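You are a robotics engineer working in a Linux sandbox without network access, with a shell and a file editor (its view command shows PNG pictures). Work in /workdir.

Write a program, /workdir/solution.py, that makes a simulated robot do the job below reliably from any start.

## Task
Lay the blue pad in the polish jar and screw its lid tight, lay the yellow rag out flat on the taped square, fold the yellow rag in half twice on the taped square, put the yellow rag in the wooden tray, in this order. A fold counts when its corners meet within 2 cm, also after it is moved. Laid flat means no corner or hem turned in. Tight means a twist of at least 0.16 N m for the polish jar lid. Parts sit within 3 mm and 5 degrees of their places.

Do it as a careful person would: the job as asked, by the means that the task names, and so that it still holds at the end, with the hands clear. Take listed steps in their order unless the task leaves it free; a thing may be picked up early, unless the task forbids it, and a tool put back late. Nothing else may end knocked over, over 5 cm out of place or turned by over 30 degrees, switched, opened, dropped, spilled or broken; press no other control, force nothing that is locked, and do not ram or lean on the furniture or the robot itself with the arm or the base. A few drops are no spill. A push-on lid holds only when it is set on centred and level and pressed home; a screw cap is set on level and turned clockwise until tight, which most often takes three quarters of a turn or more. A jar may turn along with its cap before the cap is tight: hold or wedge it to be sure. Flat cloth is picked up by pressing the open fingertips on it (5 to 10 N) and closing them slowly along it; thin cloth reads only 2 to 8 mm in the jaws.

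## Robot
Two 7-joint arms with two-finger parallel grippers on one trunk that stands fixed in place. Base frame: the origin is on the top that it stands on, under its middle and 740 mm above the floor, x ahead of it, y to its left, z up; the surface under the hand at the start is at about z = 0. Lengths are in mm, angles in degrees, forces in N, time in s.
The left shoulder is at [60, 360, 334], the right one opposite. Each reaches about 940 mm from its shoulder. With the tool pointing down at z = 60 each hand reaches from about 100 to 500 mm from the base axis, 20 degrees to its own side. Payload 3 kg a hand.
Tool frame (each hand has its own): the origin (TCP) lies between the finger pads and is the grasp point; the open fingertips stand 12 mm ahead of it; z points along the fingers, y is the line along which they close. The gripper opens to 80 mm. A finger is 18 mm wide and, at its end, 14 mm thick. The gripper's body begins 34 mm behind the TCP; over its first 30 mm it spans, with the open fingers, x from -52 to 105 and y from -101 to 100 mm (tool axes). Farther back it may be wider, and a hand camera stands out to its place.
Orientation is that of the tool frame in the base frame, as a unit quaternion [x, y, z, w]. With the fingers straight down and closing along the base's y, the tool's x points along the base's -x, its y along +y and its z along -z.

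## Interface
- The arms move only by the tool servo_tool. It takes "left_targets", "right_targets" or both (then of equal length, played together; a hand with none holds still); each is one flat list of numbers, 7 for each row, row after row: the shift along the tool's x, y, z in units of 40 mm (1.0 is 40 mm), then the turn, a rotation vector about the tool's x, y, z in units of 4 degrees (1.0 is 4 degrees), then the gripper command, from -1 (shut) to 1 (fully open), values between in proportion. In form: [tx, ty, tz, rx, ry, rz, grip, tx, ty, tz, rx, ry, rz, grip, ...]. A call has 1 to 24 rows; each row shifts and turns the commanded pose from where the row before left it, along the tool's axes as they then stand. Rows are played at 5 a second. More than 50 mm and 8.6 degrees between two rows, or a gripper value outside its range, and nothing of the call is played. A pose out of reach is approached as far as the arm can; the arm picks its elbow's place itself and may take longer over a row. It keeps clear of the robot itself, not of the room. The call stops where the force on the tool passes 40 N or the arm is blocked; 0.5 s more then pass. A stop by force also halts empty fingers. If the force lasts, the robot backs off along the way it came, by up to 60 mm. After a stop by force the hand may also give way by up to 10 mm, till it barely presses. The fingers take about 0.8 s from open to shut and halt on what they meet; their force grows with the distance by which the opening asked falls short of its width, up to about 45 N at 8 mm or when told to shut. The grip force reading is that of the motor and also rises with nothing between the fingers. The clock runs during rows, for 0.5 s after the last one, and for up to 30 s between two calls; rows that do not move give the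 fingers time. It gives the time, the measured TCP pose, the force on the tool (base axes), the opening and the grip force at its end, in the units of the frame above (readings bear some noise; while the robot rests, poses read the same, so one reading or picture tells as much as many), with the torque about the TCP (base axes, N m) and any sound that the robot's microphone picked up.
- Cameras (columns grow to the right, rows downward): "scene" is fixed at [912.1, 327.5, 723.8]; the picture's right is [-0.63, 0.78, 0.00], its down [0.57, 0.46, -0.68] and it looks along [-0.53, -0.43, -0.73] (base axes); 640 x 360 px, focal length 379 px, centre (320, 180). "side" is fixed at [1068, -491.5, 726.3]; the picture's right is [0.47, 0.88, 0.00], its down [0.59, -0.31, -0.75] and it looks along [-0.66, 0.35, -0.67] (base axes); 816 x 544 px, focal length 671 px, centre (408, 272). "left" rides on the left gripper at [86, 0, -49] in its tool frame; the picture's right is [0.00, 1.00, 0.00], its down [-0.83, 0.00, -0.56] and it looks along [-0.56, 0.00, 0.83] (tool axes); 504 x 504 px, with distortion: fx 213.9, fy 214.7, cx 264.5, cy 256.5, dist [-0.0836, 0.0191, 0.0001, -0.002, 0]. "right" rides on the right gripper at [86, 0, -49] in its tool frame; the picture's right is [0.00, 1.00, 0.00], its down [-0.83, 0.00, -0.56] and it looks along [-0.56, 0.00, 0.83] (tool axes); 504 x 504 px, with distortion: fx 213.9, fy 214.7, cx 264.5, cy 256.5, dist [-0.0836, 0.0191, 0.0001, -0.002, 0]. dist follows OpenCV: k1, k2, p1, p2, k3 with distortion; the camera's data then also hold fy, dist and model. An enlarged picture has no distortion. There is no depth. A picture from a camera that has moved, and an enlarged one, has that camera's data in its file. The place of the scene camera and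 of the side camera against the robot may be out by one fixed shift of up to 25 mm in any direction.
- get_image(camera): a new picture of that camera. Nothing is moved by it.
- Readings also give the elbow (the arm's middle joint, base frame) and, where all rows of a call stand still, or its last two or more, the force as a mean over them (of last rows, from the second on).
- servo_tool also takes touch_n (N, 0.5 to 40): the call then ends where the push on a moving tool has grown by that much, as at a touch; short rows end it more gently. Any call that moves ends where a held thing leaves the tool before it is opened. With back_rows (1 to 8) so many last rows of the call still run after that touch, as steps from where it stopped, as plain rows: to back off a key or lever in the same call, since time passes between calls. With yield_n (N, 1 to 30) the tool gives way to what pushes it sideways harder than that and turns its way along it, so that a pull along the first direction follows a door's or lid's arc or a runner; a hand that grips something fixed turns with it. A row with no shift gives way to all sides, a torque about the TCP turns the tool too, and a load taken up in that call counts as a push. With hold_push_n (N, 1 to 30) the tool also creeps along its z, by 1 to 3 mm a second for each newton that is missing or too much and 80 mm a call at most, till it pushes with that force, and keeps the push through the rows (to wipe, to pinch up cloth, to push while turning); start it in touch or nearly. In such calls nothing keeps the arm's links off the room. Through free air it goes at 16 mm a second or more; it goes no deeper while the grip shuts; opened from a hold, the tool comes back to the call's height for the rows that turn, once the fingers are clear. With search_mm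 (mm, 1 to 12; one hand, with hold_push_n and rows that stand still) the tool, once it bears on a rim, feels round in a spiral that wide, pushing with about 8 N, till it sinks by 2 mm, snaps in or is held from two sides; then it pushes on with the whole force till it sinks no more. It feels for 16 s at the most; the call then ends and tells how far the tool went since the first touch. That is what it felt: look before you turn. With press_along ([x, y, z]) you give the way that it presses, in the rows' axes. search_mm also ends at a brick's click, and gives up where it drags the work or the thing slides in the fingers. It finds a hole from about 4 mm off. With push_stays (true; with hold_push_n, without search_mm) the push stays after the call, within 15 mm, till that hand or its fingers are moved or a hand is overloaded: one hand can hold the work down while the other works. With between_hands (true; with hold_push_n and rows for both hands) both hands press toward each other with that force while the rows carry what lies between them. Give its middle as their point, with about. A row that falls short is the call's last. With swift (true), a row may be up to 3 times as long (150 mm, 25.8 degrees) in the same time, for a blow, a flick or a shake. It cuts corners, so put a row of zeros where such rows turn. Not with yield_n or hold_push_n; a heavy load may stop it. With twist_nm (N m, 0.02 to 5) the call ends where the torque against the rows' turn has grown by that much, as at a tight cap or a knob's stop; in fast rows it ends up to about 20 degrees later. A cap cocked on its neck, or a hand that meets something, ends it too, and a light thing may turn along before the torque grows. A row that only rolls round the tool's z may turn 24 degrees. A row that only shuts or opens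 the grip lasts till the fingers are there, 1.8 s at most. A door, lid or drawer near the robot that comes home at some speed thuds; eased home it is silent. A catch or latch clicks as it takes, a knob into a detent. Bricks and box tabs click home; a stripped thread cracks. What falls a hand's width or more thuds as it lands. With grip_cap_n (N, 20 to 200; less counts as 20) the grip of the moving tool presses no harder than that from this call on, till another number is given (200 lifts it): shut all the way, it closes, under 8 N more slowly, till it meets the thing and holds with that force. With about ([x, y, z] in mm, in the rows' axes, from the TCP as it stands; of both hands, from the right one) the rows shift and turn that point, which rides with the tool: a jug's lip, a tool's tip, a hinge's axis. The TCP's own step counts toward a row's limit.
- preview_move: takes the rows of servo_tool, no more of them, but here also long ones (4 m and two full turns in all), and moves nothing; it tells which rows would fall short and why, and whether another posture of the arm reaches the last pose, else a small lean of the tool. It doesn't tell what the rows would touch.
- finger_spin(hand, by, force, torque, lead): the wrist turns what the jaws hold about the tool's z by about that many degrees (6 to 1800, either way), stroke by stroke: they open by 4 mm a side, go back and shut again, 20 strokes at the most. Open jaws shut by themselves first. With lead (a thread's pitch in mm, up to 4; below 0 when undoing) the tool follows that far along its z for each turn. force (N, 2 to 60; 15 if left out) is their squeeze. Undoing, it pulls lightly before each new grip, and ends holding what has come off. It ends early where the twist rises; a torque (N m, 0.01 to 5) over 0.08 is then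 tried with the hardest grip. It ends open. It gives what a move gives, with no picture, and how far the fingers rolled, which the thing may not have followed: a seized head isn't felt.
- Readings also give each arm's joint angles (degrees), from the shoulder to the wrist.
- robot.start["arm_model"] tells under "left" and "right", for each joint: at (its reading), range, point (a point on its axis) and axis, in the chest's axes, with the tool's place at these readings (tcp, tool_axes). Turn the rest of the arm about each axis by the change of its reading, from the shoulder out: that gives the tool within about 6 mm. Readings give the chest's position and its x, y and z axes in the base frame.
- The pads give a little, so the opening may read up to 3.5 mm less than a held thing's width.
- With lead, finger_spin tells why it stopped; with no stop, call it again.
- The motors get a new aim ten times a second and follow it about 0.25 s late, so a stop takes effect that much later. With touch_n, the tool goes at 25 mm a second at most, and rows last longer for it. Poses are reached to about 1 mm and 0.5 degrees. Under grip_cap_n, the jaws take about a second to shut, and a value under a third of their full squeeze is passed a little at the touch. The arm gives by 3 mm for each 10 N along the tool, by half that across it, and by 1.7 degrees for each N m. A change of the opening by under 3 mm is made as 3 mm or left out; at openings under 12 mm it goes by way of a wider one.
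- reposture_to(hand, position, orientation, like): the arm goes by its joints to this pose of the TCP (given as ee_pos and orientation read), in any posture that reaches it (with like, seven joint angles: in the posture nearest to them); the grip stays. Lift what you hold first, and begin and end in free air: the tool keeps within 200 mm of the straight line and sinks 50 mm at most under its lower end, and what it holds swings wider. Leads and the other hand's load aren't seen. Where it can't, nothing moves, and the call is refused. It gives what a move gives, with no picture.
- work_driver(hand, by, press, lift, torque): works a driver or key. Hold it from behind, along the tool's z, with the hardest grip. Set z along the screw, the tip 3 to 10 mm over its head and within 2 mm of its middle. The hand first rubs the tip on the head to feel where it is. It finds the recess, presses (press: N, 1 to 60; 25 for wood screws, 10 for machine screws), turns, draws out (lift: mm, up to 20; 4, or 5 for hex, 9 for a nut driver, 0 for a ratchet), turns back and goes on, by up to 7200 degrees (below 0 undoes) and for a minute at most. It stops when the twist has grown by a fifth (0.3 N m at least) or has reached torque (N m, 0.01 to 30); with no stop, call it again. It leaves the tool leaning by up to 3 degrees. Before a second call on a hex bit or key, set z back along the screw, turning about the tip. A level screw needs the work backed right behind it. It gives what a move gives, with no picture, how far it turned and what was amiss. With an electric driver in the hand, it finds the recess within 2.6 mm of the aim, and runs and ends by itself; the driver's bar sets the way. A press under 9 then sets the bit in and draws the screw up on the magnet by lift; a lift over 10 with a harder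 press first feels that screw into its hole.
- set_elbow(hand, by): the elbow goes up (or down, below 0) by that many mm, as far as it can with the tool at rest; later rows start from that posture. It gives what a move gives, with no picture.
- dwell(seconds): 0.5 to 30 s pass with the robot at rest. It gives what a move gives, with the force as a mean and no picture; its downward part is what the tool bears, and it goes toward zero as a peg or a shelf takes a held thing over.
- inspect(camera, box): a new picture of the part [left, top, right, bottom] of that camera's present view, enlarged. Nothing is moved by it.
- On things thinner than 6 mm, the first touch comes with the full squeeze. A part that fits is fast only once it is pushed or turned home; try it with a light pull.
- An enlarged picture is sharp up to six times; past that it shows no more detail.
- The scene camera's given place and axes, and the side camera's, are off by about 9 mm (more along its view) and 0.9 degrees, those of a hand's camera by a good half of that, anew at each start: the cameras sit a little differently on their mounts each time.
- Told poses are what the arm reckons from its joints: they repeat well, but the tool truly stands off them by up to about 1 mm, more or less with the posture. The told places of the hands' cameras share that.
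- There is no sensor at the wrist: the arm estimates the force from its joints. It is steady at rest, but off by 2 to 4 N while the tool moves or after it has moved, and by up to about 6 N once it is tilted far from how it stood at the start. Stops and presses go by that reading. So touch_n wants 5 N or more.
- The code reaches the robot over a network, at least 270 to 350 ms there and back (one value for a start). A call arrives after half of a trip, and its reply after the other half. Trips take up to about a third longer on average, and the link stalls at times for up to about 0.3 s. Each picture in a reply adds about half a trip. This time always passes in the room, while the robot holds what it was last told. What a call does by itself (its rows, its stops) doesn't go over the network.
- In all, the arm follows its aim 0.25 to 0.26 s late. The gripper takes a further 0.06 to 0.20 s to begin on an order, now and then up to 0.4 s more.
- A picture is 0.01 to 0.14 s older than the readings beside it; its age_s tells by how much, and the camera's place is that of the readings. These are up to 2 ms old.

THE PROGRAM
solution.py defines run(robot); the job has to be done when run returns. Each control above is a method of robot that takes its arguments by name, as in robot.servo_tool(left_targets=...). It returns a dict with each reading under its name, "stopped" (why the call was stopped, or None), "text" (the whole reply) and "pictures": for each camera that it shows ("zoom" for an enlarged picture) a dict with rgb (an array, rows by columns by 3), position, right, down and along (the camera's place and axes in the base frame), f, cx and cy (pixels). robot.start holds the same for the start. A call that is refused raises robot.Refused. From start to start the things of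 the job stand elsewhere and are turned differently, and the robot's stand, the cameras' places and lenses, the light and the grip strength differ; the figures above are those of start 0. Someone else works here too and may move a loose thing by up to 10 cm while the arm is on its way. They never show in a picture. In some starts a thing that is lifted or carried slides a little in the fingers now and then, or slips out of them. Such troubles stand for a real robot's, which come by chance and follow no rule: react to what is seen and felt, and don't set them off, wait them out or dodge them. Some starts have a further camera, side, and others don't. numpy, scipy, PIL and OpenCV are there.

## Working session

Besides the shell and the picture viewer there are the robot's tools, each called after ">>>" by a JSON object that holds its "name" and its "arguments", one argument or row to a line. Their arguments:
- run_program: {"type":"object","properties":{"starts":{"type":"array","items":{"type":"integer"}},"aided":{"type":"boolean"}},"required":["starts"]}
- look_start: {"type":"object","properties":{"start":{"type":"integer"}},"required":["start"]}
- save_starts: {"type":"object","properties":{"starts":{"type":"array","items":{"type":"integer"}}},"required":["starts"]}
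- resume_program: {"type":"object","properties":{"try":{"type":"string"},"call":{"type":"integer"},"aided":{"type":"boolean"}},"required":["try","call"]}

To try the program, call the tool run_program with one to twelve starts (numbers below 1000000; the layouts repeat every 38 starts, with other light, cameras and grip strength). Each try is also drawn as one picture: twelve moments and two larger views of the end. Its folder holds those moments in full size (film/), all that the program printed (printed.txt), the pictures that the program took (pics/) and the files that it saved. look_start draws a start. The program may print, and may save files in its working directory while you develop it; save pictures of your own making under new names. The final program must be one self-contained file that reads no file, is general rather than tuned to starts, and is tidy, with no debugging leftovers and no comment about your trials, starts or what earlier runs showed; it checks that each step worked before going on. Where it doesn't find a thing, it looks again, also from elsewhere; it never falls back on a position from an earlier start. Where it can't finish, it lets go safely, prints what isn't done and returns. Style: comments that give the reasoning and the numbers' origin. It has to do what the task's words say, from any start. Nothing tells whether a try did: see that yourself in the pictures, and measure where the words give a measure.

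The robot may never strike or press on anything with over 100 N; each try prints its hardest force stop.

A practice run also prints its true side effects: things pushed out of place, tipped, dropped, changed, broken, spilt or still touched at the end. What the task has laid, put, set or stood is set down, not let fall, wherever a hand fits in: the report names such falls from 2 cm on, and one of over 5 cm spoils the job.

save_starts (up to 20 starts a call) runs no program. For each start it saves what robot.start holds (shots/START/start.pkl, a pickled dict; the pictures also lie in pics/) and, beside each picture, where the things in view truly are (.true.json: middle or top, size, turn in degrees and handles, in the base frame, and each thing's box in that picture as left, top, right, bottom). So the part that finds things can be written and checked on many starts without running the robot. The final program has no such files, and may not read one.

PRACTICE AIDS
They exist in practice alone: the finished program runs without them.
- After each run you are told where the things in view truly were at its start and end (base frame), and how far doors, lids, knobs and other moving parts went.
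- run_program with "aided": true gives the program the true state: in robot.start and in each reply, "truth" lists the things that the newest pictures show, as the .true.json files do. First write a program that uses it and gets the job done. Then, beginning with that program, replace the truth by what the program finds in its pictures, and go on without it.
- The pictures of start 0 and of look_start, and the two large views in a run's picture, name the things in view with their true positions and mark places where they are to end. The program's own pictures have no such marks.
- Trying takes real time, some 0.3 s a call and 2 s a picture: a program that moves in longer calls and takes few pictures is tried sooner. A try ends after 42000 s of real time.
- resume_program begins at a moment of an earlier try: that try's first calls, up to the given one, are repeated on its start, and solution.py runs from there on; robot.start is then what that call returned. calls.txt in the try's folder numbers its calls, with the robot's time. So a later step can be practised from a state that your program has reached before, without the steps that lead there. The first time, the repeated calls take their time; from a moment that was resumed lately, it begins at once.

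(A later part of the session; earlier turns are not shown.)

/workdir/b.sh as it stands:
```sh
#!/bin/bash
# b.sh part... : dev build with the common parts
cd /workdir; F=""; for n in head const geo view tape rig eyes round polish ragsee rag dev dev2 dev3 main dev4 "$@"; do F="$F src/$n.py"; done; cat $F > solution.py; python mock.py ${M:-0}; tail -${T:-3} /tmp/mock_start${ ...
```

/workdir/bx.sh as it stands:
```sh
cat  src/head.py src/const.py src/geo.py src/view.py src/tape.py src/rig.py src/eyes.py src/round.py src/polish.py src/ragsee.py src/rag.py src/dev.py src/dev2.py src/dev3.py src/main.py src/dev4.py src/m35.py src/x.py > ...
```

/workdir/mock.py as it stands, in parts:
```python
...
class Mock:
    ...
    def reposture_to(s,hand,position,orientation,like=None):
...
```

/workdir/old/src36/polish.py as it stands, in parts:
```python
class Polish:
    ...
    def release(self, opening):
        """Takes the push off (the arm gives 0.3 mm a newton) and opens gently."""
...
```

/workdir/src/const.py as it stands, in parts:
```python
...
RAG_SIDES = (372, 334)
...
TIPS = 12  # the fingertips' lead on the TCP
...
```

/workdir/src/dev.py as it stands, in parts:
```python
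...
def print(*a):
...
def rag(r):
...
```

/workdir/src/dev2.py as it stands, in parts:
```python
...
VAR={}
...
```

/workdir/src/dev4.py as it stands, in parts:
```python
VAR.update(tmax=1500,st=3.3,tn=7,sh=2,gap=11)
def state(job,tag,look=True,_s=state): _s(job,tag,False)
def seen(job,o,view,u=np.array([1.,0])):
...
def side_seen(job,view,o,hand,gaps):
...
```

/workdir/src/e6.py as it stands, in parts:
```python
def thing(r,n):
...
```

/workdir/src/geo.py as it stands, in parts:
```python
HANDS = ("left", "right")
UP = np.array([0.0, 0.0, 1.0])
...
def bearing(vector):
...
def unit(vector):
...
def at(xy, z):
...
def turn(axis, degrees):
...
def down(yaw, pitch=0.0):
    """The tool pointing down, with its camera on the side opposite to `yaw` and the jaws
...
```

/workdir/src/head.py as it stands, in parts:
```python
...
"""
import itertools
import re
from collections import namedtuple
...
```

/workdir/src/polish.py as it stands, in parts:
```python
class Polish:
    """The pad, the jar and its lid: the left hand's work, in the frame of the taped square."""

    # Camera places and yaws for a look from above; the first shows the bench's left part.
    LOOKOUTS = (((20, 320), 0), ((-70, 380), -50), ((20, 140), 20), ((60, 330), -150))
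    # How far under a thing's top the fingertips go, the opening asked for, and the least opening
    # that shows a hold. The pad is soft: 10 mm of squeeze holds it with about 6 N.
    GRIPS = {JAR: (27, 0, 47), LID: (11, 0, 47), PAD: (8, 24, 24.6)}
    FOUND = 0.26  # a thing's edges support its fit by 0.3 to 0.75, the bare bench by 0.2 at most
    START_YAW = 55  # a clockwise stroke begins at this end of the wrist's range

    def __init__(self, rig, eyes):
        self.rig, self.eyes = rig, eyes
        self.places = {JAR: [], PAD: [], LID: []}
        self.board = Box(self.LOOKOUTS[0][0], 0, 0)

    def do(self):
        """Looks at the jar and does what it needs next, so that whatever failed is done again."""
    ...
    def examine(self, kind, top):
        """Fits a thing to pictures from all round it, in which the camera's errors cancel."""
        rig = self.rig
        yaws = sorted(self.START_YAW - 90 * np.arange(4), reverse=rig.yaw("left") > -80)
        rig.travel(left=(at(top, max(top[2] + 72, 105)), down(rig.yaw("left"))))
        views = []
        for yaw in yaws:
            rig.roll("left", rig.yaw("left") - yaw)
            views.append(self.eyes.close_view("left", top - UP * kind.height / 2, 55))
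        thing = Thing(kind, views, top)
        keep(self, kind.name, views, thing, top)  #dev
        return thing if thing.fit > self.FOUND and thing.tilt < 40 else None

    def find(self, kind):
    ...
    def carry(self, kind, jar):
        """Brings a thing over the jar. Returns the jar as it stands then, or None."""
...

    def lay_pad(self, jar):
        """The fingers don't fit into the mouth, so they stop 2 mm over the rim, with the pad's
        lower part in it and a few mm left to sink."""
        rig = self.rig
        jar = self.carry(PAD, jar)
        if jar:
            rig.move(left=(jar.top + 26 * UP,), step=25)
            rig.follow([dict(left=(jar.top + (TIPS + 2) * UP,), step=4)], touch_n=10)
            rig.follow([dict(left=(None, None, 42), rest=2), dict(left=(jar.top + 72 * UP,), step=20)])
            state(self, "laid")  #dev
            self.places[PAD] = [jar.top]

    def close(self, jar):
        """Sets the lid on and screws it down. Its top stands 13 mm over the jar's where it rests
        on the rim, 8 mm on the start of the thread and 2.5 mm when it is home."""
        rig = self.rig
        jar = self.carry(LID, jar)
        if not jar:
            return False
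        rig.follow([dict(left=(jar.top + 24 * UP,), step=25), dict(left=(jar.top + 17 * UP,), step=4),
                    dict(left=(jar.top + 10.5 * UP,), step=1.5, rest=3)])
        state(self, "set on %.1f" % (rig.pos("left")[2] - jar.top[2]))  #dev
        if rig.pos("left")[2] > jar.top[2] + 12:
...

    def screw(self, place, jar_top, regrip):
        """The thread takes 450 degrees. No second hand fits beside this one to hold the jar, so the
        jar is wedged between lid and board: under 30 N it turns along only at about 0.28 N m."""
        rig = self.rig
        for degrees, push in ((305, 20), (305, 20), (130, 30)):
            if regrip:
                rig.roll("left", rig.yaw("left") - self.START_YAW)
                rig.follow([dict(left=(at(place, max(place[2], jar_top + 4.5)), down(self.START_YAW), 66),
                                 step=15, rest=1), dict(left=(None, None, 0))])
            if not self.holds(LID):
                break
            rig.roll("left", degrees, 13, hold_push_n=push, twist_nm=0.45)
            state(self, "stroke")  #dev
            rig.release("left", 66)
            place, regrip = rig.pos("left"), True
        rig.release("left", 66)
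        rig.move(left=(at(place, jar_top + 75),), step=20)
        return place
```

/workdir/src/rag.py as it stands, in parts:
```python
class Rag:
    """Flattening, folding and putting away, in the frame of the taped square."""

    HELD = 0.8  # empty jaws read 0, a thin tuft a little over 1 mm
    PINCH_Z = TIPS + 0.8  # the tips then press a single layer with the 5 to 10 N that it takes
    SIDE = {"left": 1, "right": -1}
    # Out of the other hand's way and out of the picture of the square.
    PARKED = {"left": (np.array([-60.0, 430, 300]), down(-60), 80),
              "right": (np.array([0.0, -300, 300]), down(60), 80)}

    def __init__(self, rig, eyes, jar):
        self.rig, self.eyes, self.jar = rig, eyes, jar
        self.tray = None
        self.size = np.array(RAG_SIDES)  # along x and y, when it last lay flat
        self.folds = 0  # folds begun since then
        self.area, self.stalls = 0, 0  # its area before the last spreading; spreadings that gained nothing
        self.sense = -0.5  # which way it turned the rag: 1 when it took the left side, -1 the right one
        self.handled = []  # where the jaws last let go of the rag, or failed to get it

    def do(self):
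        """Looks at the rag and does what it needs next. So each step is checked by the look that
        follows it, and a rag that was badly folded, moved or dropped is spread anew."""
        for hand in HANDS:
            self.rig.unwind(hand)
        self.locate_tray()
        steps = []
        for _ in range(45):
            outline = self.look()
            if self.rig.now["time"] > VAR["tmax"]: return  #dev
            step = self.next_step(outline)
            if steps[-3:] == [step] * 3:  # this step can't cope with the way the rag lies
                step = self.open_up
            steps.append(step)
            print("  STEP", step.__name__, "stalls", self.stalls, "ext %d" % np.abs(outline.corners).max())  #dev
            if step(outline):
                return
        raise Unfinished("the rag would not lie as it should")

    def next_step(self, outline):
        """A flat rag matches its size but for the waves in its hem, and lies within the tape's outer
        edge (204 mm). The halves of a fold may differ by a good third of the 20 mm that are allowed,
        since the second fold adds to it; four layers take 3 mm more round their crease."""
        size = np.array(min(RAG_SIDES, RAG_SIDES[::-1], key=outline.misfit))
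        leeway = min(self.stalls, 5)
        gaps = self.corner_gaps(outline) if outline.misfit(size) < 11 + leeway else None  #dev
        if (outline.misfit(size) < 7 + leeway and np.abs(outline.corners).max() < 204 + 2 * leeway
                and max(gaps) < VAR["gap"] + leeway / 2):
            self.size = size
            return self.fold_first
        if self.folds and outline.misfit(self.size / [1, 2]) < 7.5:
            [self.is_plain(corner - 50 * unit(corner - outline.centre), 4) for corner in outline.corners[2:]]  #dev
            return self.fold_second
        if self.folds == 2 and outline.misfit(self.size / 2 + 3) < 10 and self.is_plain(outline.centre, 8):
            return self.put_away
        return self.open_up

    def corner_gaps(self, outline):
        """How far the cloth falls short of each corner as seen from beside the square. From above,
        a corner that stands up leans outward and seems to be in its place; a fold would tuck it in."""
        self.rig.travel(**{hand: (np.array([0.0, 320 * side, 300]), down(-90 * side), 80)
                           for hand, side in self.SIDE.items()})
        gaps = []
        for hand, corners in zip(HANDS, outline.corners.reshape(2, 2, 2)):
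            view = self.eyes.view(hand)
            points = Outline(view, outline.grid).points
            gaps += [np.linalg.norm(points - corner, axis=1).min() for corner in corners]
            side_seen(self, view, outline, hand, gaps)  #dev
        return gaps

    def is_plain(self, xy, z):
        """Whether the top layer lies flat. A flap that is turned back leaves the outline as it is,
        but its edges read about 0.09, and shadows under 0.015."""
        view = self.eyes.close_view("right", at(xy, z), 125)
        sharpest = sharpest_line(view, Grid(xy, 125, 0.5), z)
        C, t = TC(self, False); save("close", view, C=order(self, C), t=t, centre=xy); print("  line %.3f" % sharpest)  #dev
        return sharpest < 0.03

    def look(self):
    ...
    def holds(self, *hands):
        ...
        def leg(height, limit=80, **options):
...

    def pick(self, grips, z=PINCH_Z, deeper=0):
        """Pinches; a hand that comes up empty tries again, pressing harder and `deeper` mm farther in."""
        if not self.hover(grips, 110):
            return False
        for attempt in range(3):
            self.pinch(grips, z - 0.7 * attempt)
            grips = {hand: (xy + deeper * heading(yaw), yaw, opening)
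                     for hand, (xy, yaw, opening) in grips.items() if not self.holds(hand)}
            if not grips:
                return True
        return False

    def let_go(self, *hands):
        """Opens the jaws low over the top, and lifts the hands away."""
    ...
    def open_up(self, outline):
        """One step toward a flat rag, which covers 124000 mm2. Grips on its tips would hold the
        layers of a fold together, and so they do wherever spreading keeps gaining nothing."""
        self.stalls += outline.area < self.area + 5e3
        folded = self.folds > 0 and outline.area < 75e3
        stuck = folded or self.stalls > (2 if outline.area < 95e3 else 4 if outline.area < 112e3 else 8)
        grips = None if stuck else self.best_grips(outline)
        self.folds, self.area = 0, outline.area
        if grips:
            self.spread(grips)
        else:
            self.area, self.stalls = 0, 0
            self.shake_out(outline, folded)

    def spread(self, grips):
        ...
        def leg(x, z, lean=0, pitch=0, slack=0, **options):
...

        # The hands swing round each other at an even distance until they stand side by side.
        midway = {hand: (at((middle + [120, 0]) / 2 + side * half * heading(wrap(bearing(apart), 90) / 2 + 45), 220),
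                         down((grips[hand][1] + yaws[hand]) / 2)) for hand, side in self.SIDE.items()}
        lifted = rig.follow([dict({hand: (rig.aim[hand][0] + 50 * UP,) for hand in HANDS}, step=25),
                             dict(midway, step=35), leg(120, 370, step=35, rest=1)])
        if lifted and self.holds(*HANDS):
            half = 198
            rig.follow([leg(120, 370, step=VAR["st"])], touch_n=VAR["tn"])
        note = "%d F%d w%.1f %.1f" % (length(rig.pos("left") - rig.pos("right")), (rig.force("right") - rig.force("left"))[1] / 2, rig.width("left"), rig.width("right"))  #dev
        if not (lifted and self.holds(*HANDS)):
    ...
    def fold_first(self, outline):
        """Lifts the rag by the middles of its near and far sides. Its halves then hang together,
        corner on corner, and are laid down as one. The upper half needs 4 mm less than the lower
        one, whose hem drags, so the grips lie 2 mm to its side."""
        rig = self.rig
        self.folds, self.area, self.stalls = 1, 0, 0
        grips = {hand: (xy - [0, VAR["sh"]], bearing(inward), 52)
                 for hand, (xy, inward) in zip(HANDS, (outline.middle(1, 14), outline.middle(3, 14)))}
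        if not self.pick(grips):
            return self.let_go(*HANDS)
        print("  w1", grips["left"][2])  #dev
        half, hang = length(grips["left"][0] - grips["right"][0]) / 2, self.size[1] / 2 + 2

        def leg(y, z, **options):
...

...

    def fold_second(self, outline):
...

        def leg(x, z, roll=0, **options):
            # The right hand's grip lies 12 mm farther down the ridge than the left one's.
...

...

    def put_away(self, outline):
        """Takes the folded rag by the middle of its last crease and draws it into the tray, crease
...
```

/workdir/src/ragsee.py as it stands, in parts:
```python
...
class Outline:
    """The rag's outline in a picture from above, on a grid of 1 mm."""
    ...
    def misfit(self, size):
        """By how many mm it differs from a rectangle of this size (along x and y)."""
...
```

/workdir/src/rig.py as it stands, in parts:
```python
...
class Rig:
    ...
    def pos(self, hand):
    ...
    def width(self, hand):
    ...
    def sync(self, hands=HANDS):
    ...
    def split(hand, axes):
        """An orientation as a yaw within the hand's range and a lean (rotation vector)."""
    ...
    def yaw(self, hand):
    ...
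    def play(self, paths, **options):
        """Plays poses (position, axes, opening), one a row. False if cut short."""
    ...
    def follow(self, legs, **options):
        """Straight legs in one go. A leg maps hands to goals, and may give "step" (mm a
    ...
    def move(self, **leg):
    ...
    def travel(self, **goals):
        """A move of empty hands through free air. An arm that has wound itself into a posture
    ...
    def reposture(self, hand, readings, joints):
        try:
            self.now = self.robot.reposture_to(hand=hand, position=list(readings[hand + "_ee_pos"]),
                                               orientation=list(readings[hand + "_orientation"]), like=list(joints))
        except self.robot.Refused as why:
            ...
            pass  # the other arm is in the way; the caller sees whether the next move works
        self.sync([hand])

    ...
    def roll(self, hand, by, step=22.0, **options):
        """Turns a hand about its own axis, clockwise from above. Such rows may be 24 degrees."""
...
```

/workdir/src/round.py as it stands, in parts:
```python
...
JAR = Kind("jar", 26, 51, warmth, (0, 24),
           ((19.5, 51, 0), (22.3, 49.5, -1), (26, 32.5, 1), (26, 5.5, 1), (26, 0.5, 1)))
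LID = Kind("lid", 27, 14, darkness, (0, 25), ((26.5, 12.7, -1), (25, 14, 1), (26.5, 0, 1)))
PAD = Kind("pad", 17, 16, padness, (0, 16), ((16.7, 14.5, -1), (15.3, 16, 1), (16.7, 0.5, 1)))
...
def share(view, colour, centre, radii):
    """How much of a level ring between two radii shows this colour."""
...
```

```bash
cd /workdir; mkdir -p old/src47; cp src/*.py old/src47/; python - <<'EOF'
import re
def sub(f,a,b):
    s=open(f).read(); assert s.count(a)==1,(f,a,s.count(a)); open(f,'w').write(s.replace(a,b))
P='src/polish.py'
sub(P,'''    FOUND = 0.26  # a thing's edges support its fit by 0.3 to 0.75, the bare bench by 0.2 at most
''','''    # The least support of a fit. The jar's edges give 0.5 or more, the others' 0.3, the bare bench 0.25 at most.
    FOUND = {JAR: 0.38, LID: 0.26, PAD: 0.26}
''')
sub(P,'''        return thing if thing.fit > self.FOUND and thing.tilt < 40 else None
''','''        if kind is PAD and min(share(view, padness, thing.top, (0, 10)) for view in views) < 0.5:
            print("   not blue", [round(share(view, padness, thing.top, (0, 10)), 2) for view in views])  #dev
            return None  # the jar's mouth has much the same edges
        return thing if thing.fit > self.FOUND[kind] and thing.tilt < 40 else None
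''')
s=open(P).read(); i=s.index('    def lay_pad'); j=s.index('    def close(')
s=s[:i]+'''    def lay_pad(self, jar):
        """The fingers don't fit into the mouth, so they stop 2 mm over the rim, with the pad's
        lower part in it and a few mm left to sink."""
        rig = self.rig
        jar = self.carry(PAD, jar)
        if not jar:
            return
        rig.move(left=(jar.top + 26 * UP,), step=25)
        for _ in range(4):
            rig.follow([dict(left=(jar.top + (TIPS + 2) * UP,), step=4)], touch_n=10)
            rig.follow([dict(left=(None, None, self.GRIPS[PAD][1])), dict(left=(None, None, 42), rest=2),
                        dict(left=(jar.top + 34 * UP,), step=10)])
            # The soft pad can cling to a finger. It is then lowered and let go once more.
            blue = share(self.eyes.view("left"), padness, rig.pos("left") - 8 * UP, (0, 8))
            print("  cling %.2f" % blue)  #dev
            if blue < 0.3:
                break
            rig.move(left=(None, None, 2 * PAD.radius - 1))
        rig.move(left=(jar.top + 72 * UP,), step=20)
        self.places[PAD] = [jar.top]

'''+s[j:]
i=s.index('    def screw')
s=s[:i]+'''    def screw(self, place, jar_top, regrip):
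        """The thread takes 450 degrees, which two strokes of the wrist cover. No second hand fits
        beside this one to hold the jar, so it is wedged between lid and board: under 30 N it turns
        along only at about 0.27 N m. Jaws would slide down the lid under that push, so the last
        stroke is made with the fingertips standing on it."""
        rig = self.rig
        for push in (20, 12):
            if regrip:
                rig.roll("left", rig.yaw("left") - self.START_YAW)
                rig.follow([dict(left=(at(place, max(place[2], jar_top + 4.5)), down(self.START_YAW), 66),
                                 step=15, rest=1), dict(left=(None, None, 0))])
            if not self.holds(LID):
                break
            rig.roll("left", 305, 13, hold_push_n=push, twist_nm=0.45)
            state(self, "stroke")  #dev
            rig.release("left", 66)
            place, regrip = rig.pos("left"), True
        rig.follow([dict(left=(None, None, 66)), dict(left=(at(place, jar_top + TIPS + 18),), step=15)])
        rig.roll("left", rig.yaw("left") - self.START_YAW)
        rig.follow([dict(left=(None, down(self.START_YAW), 24)), dict(left=(at(place, jar_top + TIPS + 6),), step=4)])
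        rig.play({"left": [(*rig.aim["left"], 24)] * 4}, hold_push_n=30)
        rig.sync(["left"])
        state(self, "pressed")  #dev
        rig.roll("left", 240, 10, hold_push_n=30)
        state(self, "tightened", True)  #dev
        rig.sync(["left"])
        rig.follow([dict(left=(rig.pos("left") + 15 * UP,), step=8), dict(left=(at(place, jar_top + 75), None, 66), step=20)])
        return place


'''
open(P,'w').write(s)

R='src/rag.py'
sub(R,'''        self.area, self.stalls = 0, 0  # its area before the last spreading; spreadings that gained nothing
''','''        self.areas = []  # its areas before each spreading since it was last folded or shaken out
''')
sub(R,'''"stalls", self.stalls, "ext''','''"stalls", self.stalls(), "ext''')
s=open(R).read(); i=s.index('        size = np.array(min(RAG_SIDES'); j=s.index('    def is_plain')
s=s[:i]+'''        size = np.array(min(RAG_SIDES, RAG_SIDES[::-1], key=outline.misfit))
        leeway = min(self.stalls(), 5)
        if (outline.misfit(size) < 7 + leeway and np.abs(outline.corners).max() < 204 + 2 * leeway
                and self.corners_lie_flat(outline, leeway / 2)):
            self.size = size
            return self.fold_first
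        if self.folds and outline.misfit(self.size / [1, 2]) < 7.5:
            return self.fold_second
        if self.folds == 2 and outline.misfit(self.size / 2 + 3) < 10 and self.is_plain(outline.centre, 8):
            return self.put_away
        return self.open_up

    def stalls(self, limit=np.inf):
        """How many of the last spreadings gained nothing, counted while the area was under a limit."""
        last = list(itertools.takewhile(lambda area: area < limit, self.areas[::-1]))
        return sum(new < old + 5e3 for new, old in zip(last, last[1:]))

    def corners_lie_flat(self, outline, leeway):
        """From above, a corner that stands up leans outward and seems to be in its place; a fold
        would tuck it in. Seen from beside the square it moves in by half its height, and ends
        farther from where the sides meet than the 11 mm that a curved hem accounts for."""
        self.rig.travel(**{hand: (np.array([0.0, 320 * side, 300]), down(-90 * side), 80)
                           for hand, side in self.SIDE.items()})
        excess = []
        for hand, corners in zip(HANDS, outline.corners.reshape(2, 2, 2)):
            view = self.eyes.view(hand)
            points = Outline(view, outline.grid).points
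            for corner in corners:
                outward = unit(np.sign(corner - outline.centre))
                excess += [(outline.points @ outward).max() - (points @ outward).max() - 6.5,
                           np.linalg.norm(points - corner, axis=1).min() - 11]
            side_seen(self, view, outline, hand, excess)  #dev
        return max(excess) < leeway

'''+s[j:]
open(R,'w').write(s)
sub(R,'''    def pick(self, grips, z=PINCH_Z, deeper=0):
        """Pinches; a hand that comes up empty tries again, pressing harder and `deeper` mm farther in."""
''','''    def pick(self, grips, z=PINCH_Z, deeper=0, least=HELD):
        """Pinches; a hand that reads less than `least` tries again, pressing harder and `deeper` mm farther in."""
''')
sub(R,'''for hand, (xy, yaw, opening) in grips.items() if not self.holds(hand)}''','''for hand, (xy, yaw, opening) in grips.items() if self.rig.width(hand) <= least}''')
sub(R,'''        self.stalls += outline.area < self.area + 5e3
''','''        self.areas.append(outline.area)
''')
sub(R,'''self.stalls > (2 if outline.area < 95e3 else 4 if outline.area < 112e3 else 8)''','''self.stalls(95e3) > 2 or self.stalls(112e3) > 4 or self.stalls() > 12''')
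sub(R,'''        self.folds, self.area = 0, outline.area
''','''        self.folds = 0
''')
sub(R,'''            self.area, self.stalls = 0, 0
''','''            self.areas = []
''')
sub(R,'''step=VAR["st"])], touch_n=VAR["tn"])''','''step=3.3)], touch_n=7)''')
sub(R,'''are laid down as one. The upper half needs 4 mm less than the lower
        one, whose hem drags, so the grips lie 2 mm to its side."""
        rig = self.rig
        self.folds, self.area, self.stalls = 1, 0, 0
        grips = {hand: (xy - [0, VAR["sh"]], bearing(inward), 52)
''','''are laid down as one. A tuft thinner than 1.8 mm would slip."""
        rig = self.rig
        self.folds, self.areas = 1, []
        grips = {hand: (xy - [0, 2], bearing(inward), 52)
''')
sub(R,'''        if not self.pick(grips):
            return self.let_go(*HANDS)
        print("  w1"''','''        if not self.pick(grips, least=1.8):
            return self.let_go(*HANDS)
        print("  w1"''')
s=open(R).read(); i=s.index('        def leg(x, z, roll=0, **options):'); j=s.index('    def put_away')
s=s[:i]+'''        def leg(x, z, roll, **options):
            # The right hand's grip lies 12 mm farther down the ridge than the left one's.
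            lean, deeper = turn((0, 1, 0), roll), np.array([0, 0, 12] if roll > 30 else [12, 0, 0])
            return dict(left=(np.array([x, 30 + half, z]), lean @ down(-90)),
                        right=(np.array([x, 30 - half, z]) - deeper, lean @ down(90)), **options)

        # Layers slide on each other where they bend, and stay so once their hems have landed. So the
        # hands lean well over beforehand; low down, the grippers' bodies allow only 30 degrees.
        rig.follow([dict(left=(at(crease, 55),), right=(at(hem, 43),), step=10, rest=1),
                    dict(left=(at(crease, hang + 35),), right=(at(hem, hang + 23),), step=25),
                    leg(-47, hang + 50, 55, step=25, rest=3)])
        rig.follow([leg(-135, hang + 28, 55, step=48), leg(-100, hang - 5, 55, step=49),
                    leg(-55, hang - 26, 55, step=49), leg(hang - 103, 40.5, 30, step=25),
                    leg(hang - 75, 32.5, 30, step=12)])
        rig.follow([dict({hand: (None, None, 30) for hand in HANDS}, rest=1), leg(hang - 40, 62.5, 30, step=15),
                    leg(hang - 40, 130, 30)])

'''+s[j:]
open(R,'w').write(s)
sub('src/dev4.py','''VAR.update(tmax=1500,st=3.3,tn=7,sh=2,gap=11)
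def state(job,tag,look=True,_s=state): _s(job,tag,False)''','''VAR.update(tmax=800)
def state(job,tag,look=False,_s=state): _s(job,tag,look)''')
EOF
grep -n "PARKED" src/*.py | grep -v "^src/[me][0-9]"; sed -n 1,5p mock.py; python - <<'EOF'
# distances of right-hand grips from the right shoulder
import glob,re,json,numpy as np
D=[]
for d in glob.glob('/workdir/runs/03[4-9]_start*')+glob.glob('/workdir/runs/04[0-2]_start*'):
    s=int(d.split('start')[1])%38; sq=np.array([430 if s in(11,12,33) else 480,-190 if s in (9,32,37) else -140])
    try: L=open(d+'/log.txt').read().split('\n')
    except: continue
    for i,l in enumerate(L):
        m=re.search(r'grips (\S+) (\S+)',l)
        if m:
            for g,sh in zip(m.groups(),((60,360),(60,-360))):
                g=json.loads(g); r=np.hypot(*(sq+g[:2]-sh))
                if r<330: D.append((int(r),g[2],'reach' in ' '.join(L[i+1:i+3]),d[14:]))
print(sorted(D))
EOF
```

```text
src/main.py:6:        rig.travel(right=Rag.PARKED["right"])
src/rag.py:8:    PARKED = {"left": (np.array([-60.0, 430, 300]), down(-60), 80),
src/rag.py:89:            self.rig.travel(right=(np.array([0.0, y + 100, 340]), down(90, 30), 80), left=self.PARKED["left"])
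src/rag.py:266:                        self.rig.travel(right=self.PARKED["right"])
src/rag.py:277:        rig.travel(**{other: self.PARKED[other]})
"""Smoke test: kinematics only, pictures drawn from a fixed plan view."""
import sys,os,pickle,copy,json,numpy as np,cv2
from scipy.spatial.transform import Rotation as Rot
class Refused(Exception): pass
class Mock:Traceback (most recent call last):
  File "<stdin>", line 12, in <module>
    return _default_decoder.decode(s)
           ~~~~~~~~~~~~~~~~~~~~~~~^^^
    obj, end = self.raw_decode(s, idx=_w(s, 0).end())
               ~~~~~~~~~~~~~~~^^^^^^^^^^^^^^^^^^^^^^^
    raise JSONDecodeError("Expecting value", s, err.value) from None
json.decoder.JSONDecodeError: Expecting value: line 1 column 2 (char 1)
```

```bash
cd /workdir; python - <<'EOF'
import glob,re,json,numpy as np
D=[]
for d in glob.glob('/workdir/runs/0[23][0-9]_start*')+glob.glob('/workdir/runs/04[0-2]_start*'):
    s=int(d.split('start')[1])%38; sq=np.array([430 if s in(11,12,33) else 480,-190 if s in (9,32,37) else -140])
    try: L=open(d+'/log.txt').read().split('\n')
    except: continue
    for i,l in enumerate(L):
        m=re.search(r'grips (\[-?\d\S+) (\[-?\d\S+)',l)
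        if m:
            for g,sh in zip(m.groups(),((60,360),(60,-360))):
                g=json.loads(g); r=np.hypot(*(sq+g[:2]-sh))
                if r<330: D.append((int(r),g[2],'reach' in ' '.join(L[i+1:i+3]),d[14:]))
for x in sorted(D): print(*x)
EOF
grep -h grips runs/042_start109/log.txt runs/042_start10[1-8]/log.txt | head -12
```

```text
269 51 False 037_start47
269 54 False 039_start40
269 68 False 041_start49
270 13 False 042_start110
270 71 False 039_start45
271 53 False 037_start41
272 52 False 038_start49
272 53 True 041_start51
272 61 False 038_start70
272 72 True 041_start40
273 7 False 039_start42
273 49 False 039_start49
273 49 False 040_start49
273 53 False 041_start49
274 39 False 037_start47
276 39 True 038_start38
277 49 False 037_start49
277 53 True 042_start110
277 100 False 037_start38
278 -26 False 037_start42
278 41 False 039_start46
279 53 True 041_start70
279 61 True 042_start110
280 51 False 037_start47
280 64 False 041_start70
280 67 False 041_start70
281 81 True 042_start110
281 93 False 037_start39
285 61 True 039_start39
285 61 True 039_start39
285 62 True 039_start39
286 57 False 041_start51
286 78 False 041_start70
286 89 False 038_start38
287 75 False 039_start45
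287 115 True 039_start45
287 115 True 039_start45
289 -24 False 037_start42
290 86 False 038_start42
291 -10 False 037_start42
291 111 True 039_start64
292 50 True 039_start70
293 85 True 038_start49
293 100 False 038_start49
295 -14 False 037_start64
297 47 False 040_start70
298 49 False 039_start47
298 49 False 040_start47
298 49 False 041_start47
298 50 False 037_start47
298 50 False 038_start47
298 50 False 038_start70
298 50 False 039_start70
298 50 False 041_start70
298 53 False 037_start70
299 51 False 042_start108
301 49 False 039_start40
304 144 False 042_start110
306 171 False 037_start64
307 -4 False 037_start38
315 66 False 042_start110
316 48 False 042_start105
316 49 False 039_start45
316 49 False 040_start45
316 49 False 041_start45
316 49 False 042_start101
316 50 False 037_start39
316 50 False 040_start39
316 51 False 041_start39
316 52 False 037_start45
316 52 False 039_start39
317 47 False 037_start51
317 48 False 041_start51
317 48 False 042_start111
317 49 False 040_start38
317 50 False 037_start41
317 50 False 038_start40
317 50 False 038_start45
317 50 False 038_start46
317 50 False 038_start51
317 50 False 039_start41
317 50 False 039_start64
317 50 False 040_start41
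317 50 False 040_start42
317 50 False 041_start42
317 50 False 041_start46
317 50 False 041_start64
317 51 False 038_start39
317 51 False 038_start41
317 51 False 039_start46
317 51 False 040_start64
317 51 False 042_start102
317 51 False 042_start104
317 52 False 039_start51
317 52 False 040_start40
317 52 False 040_start46
317 52 False 041_start41
317 52 False 042_start106
317 52 False 042_start110
317 53 False 038_start42
317 53 False 038_start64
317 53 False 039_start40
317 53 False 039_start42
317 53 False 042_start103
318 48 False 039_start38
318 51 False 040_start51
318 51 False 041_start38
318 51 False 041_start40
318 51 False 042_start107
318 53 False 038_start38
320 61 False 038_start49
320 142 True 042_start110
321 48 False 037_start46
321 49 False 037_start42
322 54 False 037_start40
322 54 False 037_start64
323 50 False 037_start38
323 79 False 038_start42
324 42 False 037_start41
329 -34 False 041_start49
  grips [4,95,-164] [-138,-76,49]
  grips [-172,-158,50] [174,-155,138]
  grips [150,201,-125] [-164,176,-38]
  grips [198,136,-138] [-154,158,-49]
  grips [4,93,-176] [-137,-76,51]
  grips [154,175,-125] [-193,149,-39]
  grips [3,94,-171] [-137,-75,53]
  grips [-163,-157,49] [189,-131,142]
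  grips [146,203,-132] [-165,177,-41]
  grips [197,129,-135] [-154,154,-49]
  grips [4,95,-162] [-137,-76,51]
  grips [-177,-147,40] [173,-146,139]
```

```bash
cd /workdir; python - <<'EOF'
import cv2,numpy as np
a=cv2.imread('runs/046_start111/film.png'); print(a.shape); cv2.imwrite('/tmp/a.png',a[-a.shape[0]*4//10:])
EOF
```

```text
(1000, 1280, 3)
```

View /tmp/a.png

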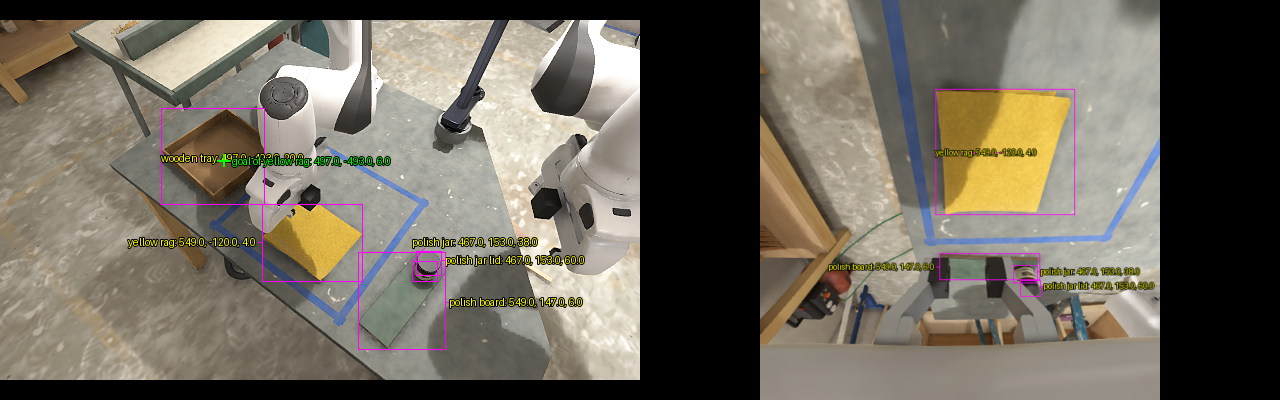

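```bash
cd /workdir; python - <<'EOF'
def sub(f,a,b):
    s=open(f).read(); assert s.count(a)==1,(f,a,s.count(a)); open(f,'w').write(s.replace(a,b))
sub('src/rag.py','''"right": (np.array([0.0, -300, 300]), down(60), 80)}''','''"right": (np.array([-40.0, -450, 300]), down(60), 80)}''')
s=open('src/rig.py').read(); i=s.index('        try:\n            self.now = self.robot.reposture_to'); j=s.index('        self.sync([hand])',i)
s=s[:i]+'''        """This is refused if the other arm is in the way; the caller sees whether its next move works."""
        with contextlib.suppress(self.robot.Refused):
            self.now = self.robot.reposture_to(hand=hand, position=list(readings[hand + "_ee_pos"]),
                                               orientation=list(readings[hand + "_orientation"]), like=list(joints))
'''+s[j:]
open('src/rig.py','w').write(s)
sub('src/head.py','import itertools\n','import contextlib\nimport itertools\n')
EOF
cat > final.py <<'EOF'
# builds the final solution.py (or the file named) without the development lines
import re,sys
out=[]
for n in 'head const geo view tape rig eyes round polish ragsee rag main'.split():
    lines=[l for l in open(f'/workdir/src/{n}.py').read().split('\n') if not l.rstrip().endswith('#dev')]
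    out.append('\n'.join(lines).strip('\n'))
text=out[0]+'\n\n'+'\n\n\n'.join(out[1:])+'\n'
open(sys.argv[1] if len(sys.argv)>1 else '/workdir/solution.py','w').write(text)
compile(text,'solution.py','exec')
print(len(text.split('\n')),'lines; longest',max(map(len,text.split('\n'))),'; leftovers',re.findall(r'VAR|#dev|lst\(|truth',text))
EOF
python final.py /tmp/final.py; python -m pyflakes /tmp/final.py 2>&1 | head; ./b.sh m33; cat src/tape.py
```

```text
1391 lines; longest 126 ; leftovers []
python3.13: No module named pyflakes
mock ok 195 calls 511 s
  taut 396 F0 w5.0 5.0 > 5.0 5.0
SEEN t510 [332,364,332,364] s1 A121.7 | H far[0,-5] near[0,-5] top 62
END
def table_colour(view):
    """The mean colour of the grey top in this picture: the camera's white balance."""
    colours = view.plan(Grid((480, -100), (200, 350), 5)).reshape(-1, 3)
    grey = np.ptp(colours, axis=1) < 0.3 * colours.max(axis=1)
    colour = np.median(colours[grey], axis=0) if grey.sum() > 50 else np.ones(3)
    return colour / colour.mean()


def blueness(colours):
    """Of white-balanced colours: the top reads 0, tape and pad 0.2, rag and wood -0.3."""
    return (colours[..., 2] - colours[..., 0]) / (colours.sum(-1) + 15)


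class Square:
    """The taped square: four strips, each a line normal . p = offset on the top."""

    def __init__(self, angles, offsets):
        self.angles, self.offsets = np.array(angles, float), np.array(offsets, float)

    @property
    def normals(self):
        return heading(self.angles)

    @property
    def corners(self):
        n, d = self.normals, self.offsets
        return np.array([np.linalg.solve(n[[i - 1, i]], d[[i - 1, i]]) for i in range(4)])

    @property
    def centre(self):
        return self.corners.mean(axis=0)

    @property
    def yaw(self):
        return float(np.mean(self.angles - [0, 90, 180, 270]))


def find_square(views):
    """A first fit: the turn at which the blue on the top falls into two pairs of lines."""
    grid = Grid((450, -150), (330, 450), 3)
    blue = sum((blueness(v.plan(grid)) > 0.1).astype(int) for v in views)
    points = grid.place(np.argwhere(blue >= 2))
    if len(points) < 500:
        return None
    best = (0, None)
    for yaw in np.arange(-45, 45, 1.0):
        score, lines = 0, []
        for normal in heading([yaw, yaw + 90]):
            counts = np.bincount((points @ normal + 1500).astype(int), minlength=3000)
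            counts = ndimage.gaussian_filter1d(counts.astype(float), 6)
            first = counts.argmax()
            score += counts[first]
            counts[max(first - 150, 0):first + 150] = 0
            score += counts.max()
            lines.append(sorted([first - 1500, counts.argmax() - 1500]))
        if score > best[0]:
            (x0, x1), (y0, y1) = lines
            best = (score, Square(yaw + np.array([0, 90, 180, 270]), [x1, y1, -x0, -y0]))
    return best[1]


def tape_marks(view, square):
    """Where the middle of each strip shows in a picture: (directions, strip numbers)."""
    across = np.arange(-30, 30.1, 1.0)
    corners, marks, strips = square.corners, [], []
    for i, normal in enumerate(square.normals):
        along = np.linspace(corners[i], corners[(i + 1) % 4], 40)[4:-4]
        points = along[:, None] + across[None, :, None] * normal
        colours = view.sample(np.dstack([points, np.zeros(points.shape[:2])]))
        for row, colour in zip(points, colours):
            blue = blueness(colour)
            on = np.flatnonzero(blue > blue.max() / 2)
            if blue.max() < 0.13 or not 13 <= len(on) <= 26 or np.ptp(on) >= len(on):
                continue
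            a, b = on[0], on[-1]
            if a < 6 or b > len(across) - 7:
                continue
            # Bare top must show on both sides, or a finger or the rag shifts the middle.
            beside = colour[[a - 6, b + 6]]
            bright = beside.sum(-1)
            if np.abs(blueness(beside)).max() > 0.05 or bright.min() < 0.8 * bright.max():
                continue
            weight = np.clip(blue[a - 5:b + 6] / blue.max() - 0.2, 0, 0.6)
            marks.append([*(weight @ row[a - 5:b + 6] / weight.sum()), 0.0])
            strips.append(i)
    if not marks:
        return np.zeros((0, 3)), np.zeros(0, int)
    return view.flat_pixels(view.project(marks)), np.array(strips)


def calibrate(views, square):
    """Fits both hand cameras' mounts and the square, so that every picture shows the
    tape in the same place. `views` maps a hand to its pictures."""
    mounts = np.zeros((2, 6))
    spread = np.array([0.5, 0.5, 0.5, 5.0, 5.0, 10.0])  # about the stated error of a mount
    for _ in range(2):
        seen = [(k, v, *tape_marks(v, square)) for k, hand in enumerate(HANDS) for v in views[hand]]

        def misfit(x):
            lines, errors = Square(x[12:16], x[16:20]), []
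            for k, view, flat, strips in seen:
                view.remount(x[6 * k:6 * k + 6])
                spots = view.on_plane(flat)
                off = (spots[:, :2] * lines.normals[strips]).sum(-1) - lines.offsets[strips]
                errors.append(off * 350 / np.linalg.norm(spots - view.pos, axis=1))
            return np.concatenate(errors + [(x[:12].reshape(2, 6) / spread).ravel() * 0.5])

        fit = least_squares(misfit, np.r_[mounts.ravel(), square.angles, square.offsets],
                            loss="soft_l1", f_scale=0.7)
        mounts, square = fit.x[:12].reshape(2, 6), Square(fit.x[12:16], fit.x[16:20])
        errors = misfit(fit.x)[:-12]
    return dict(zip(HANDS, mounts)), square, errors
```

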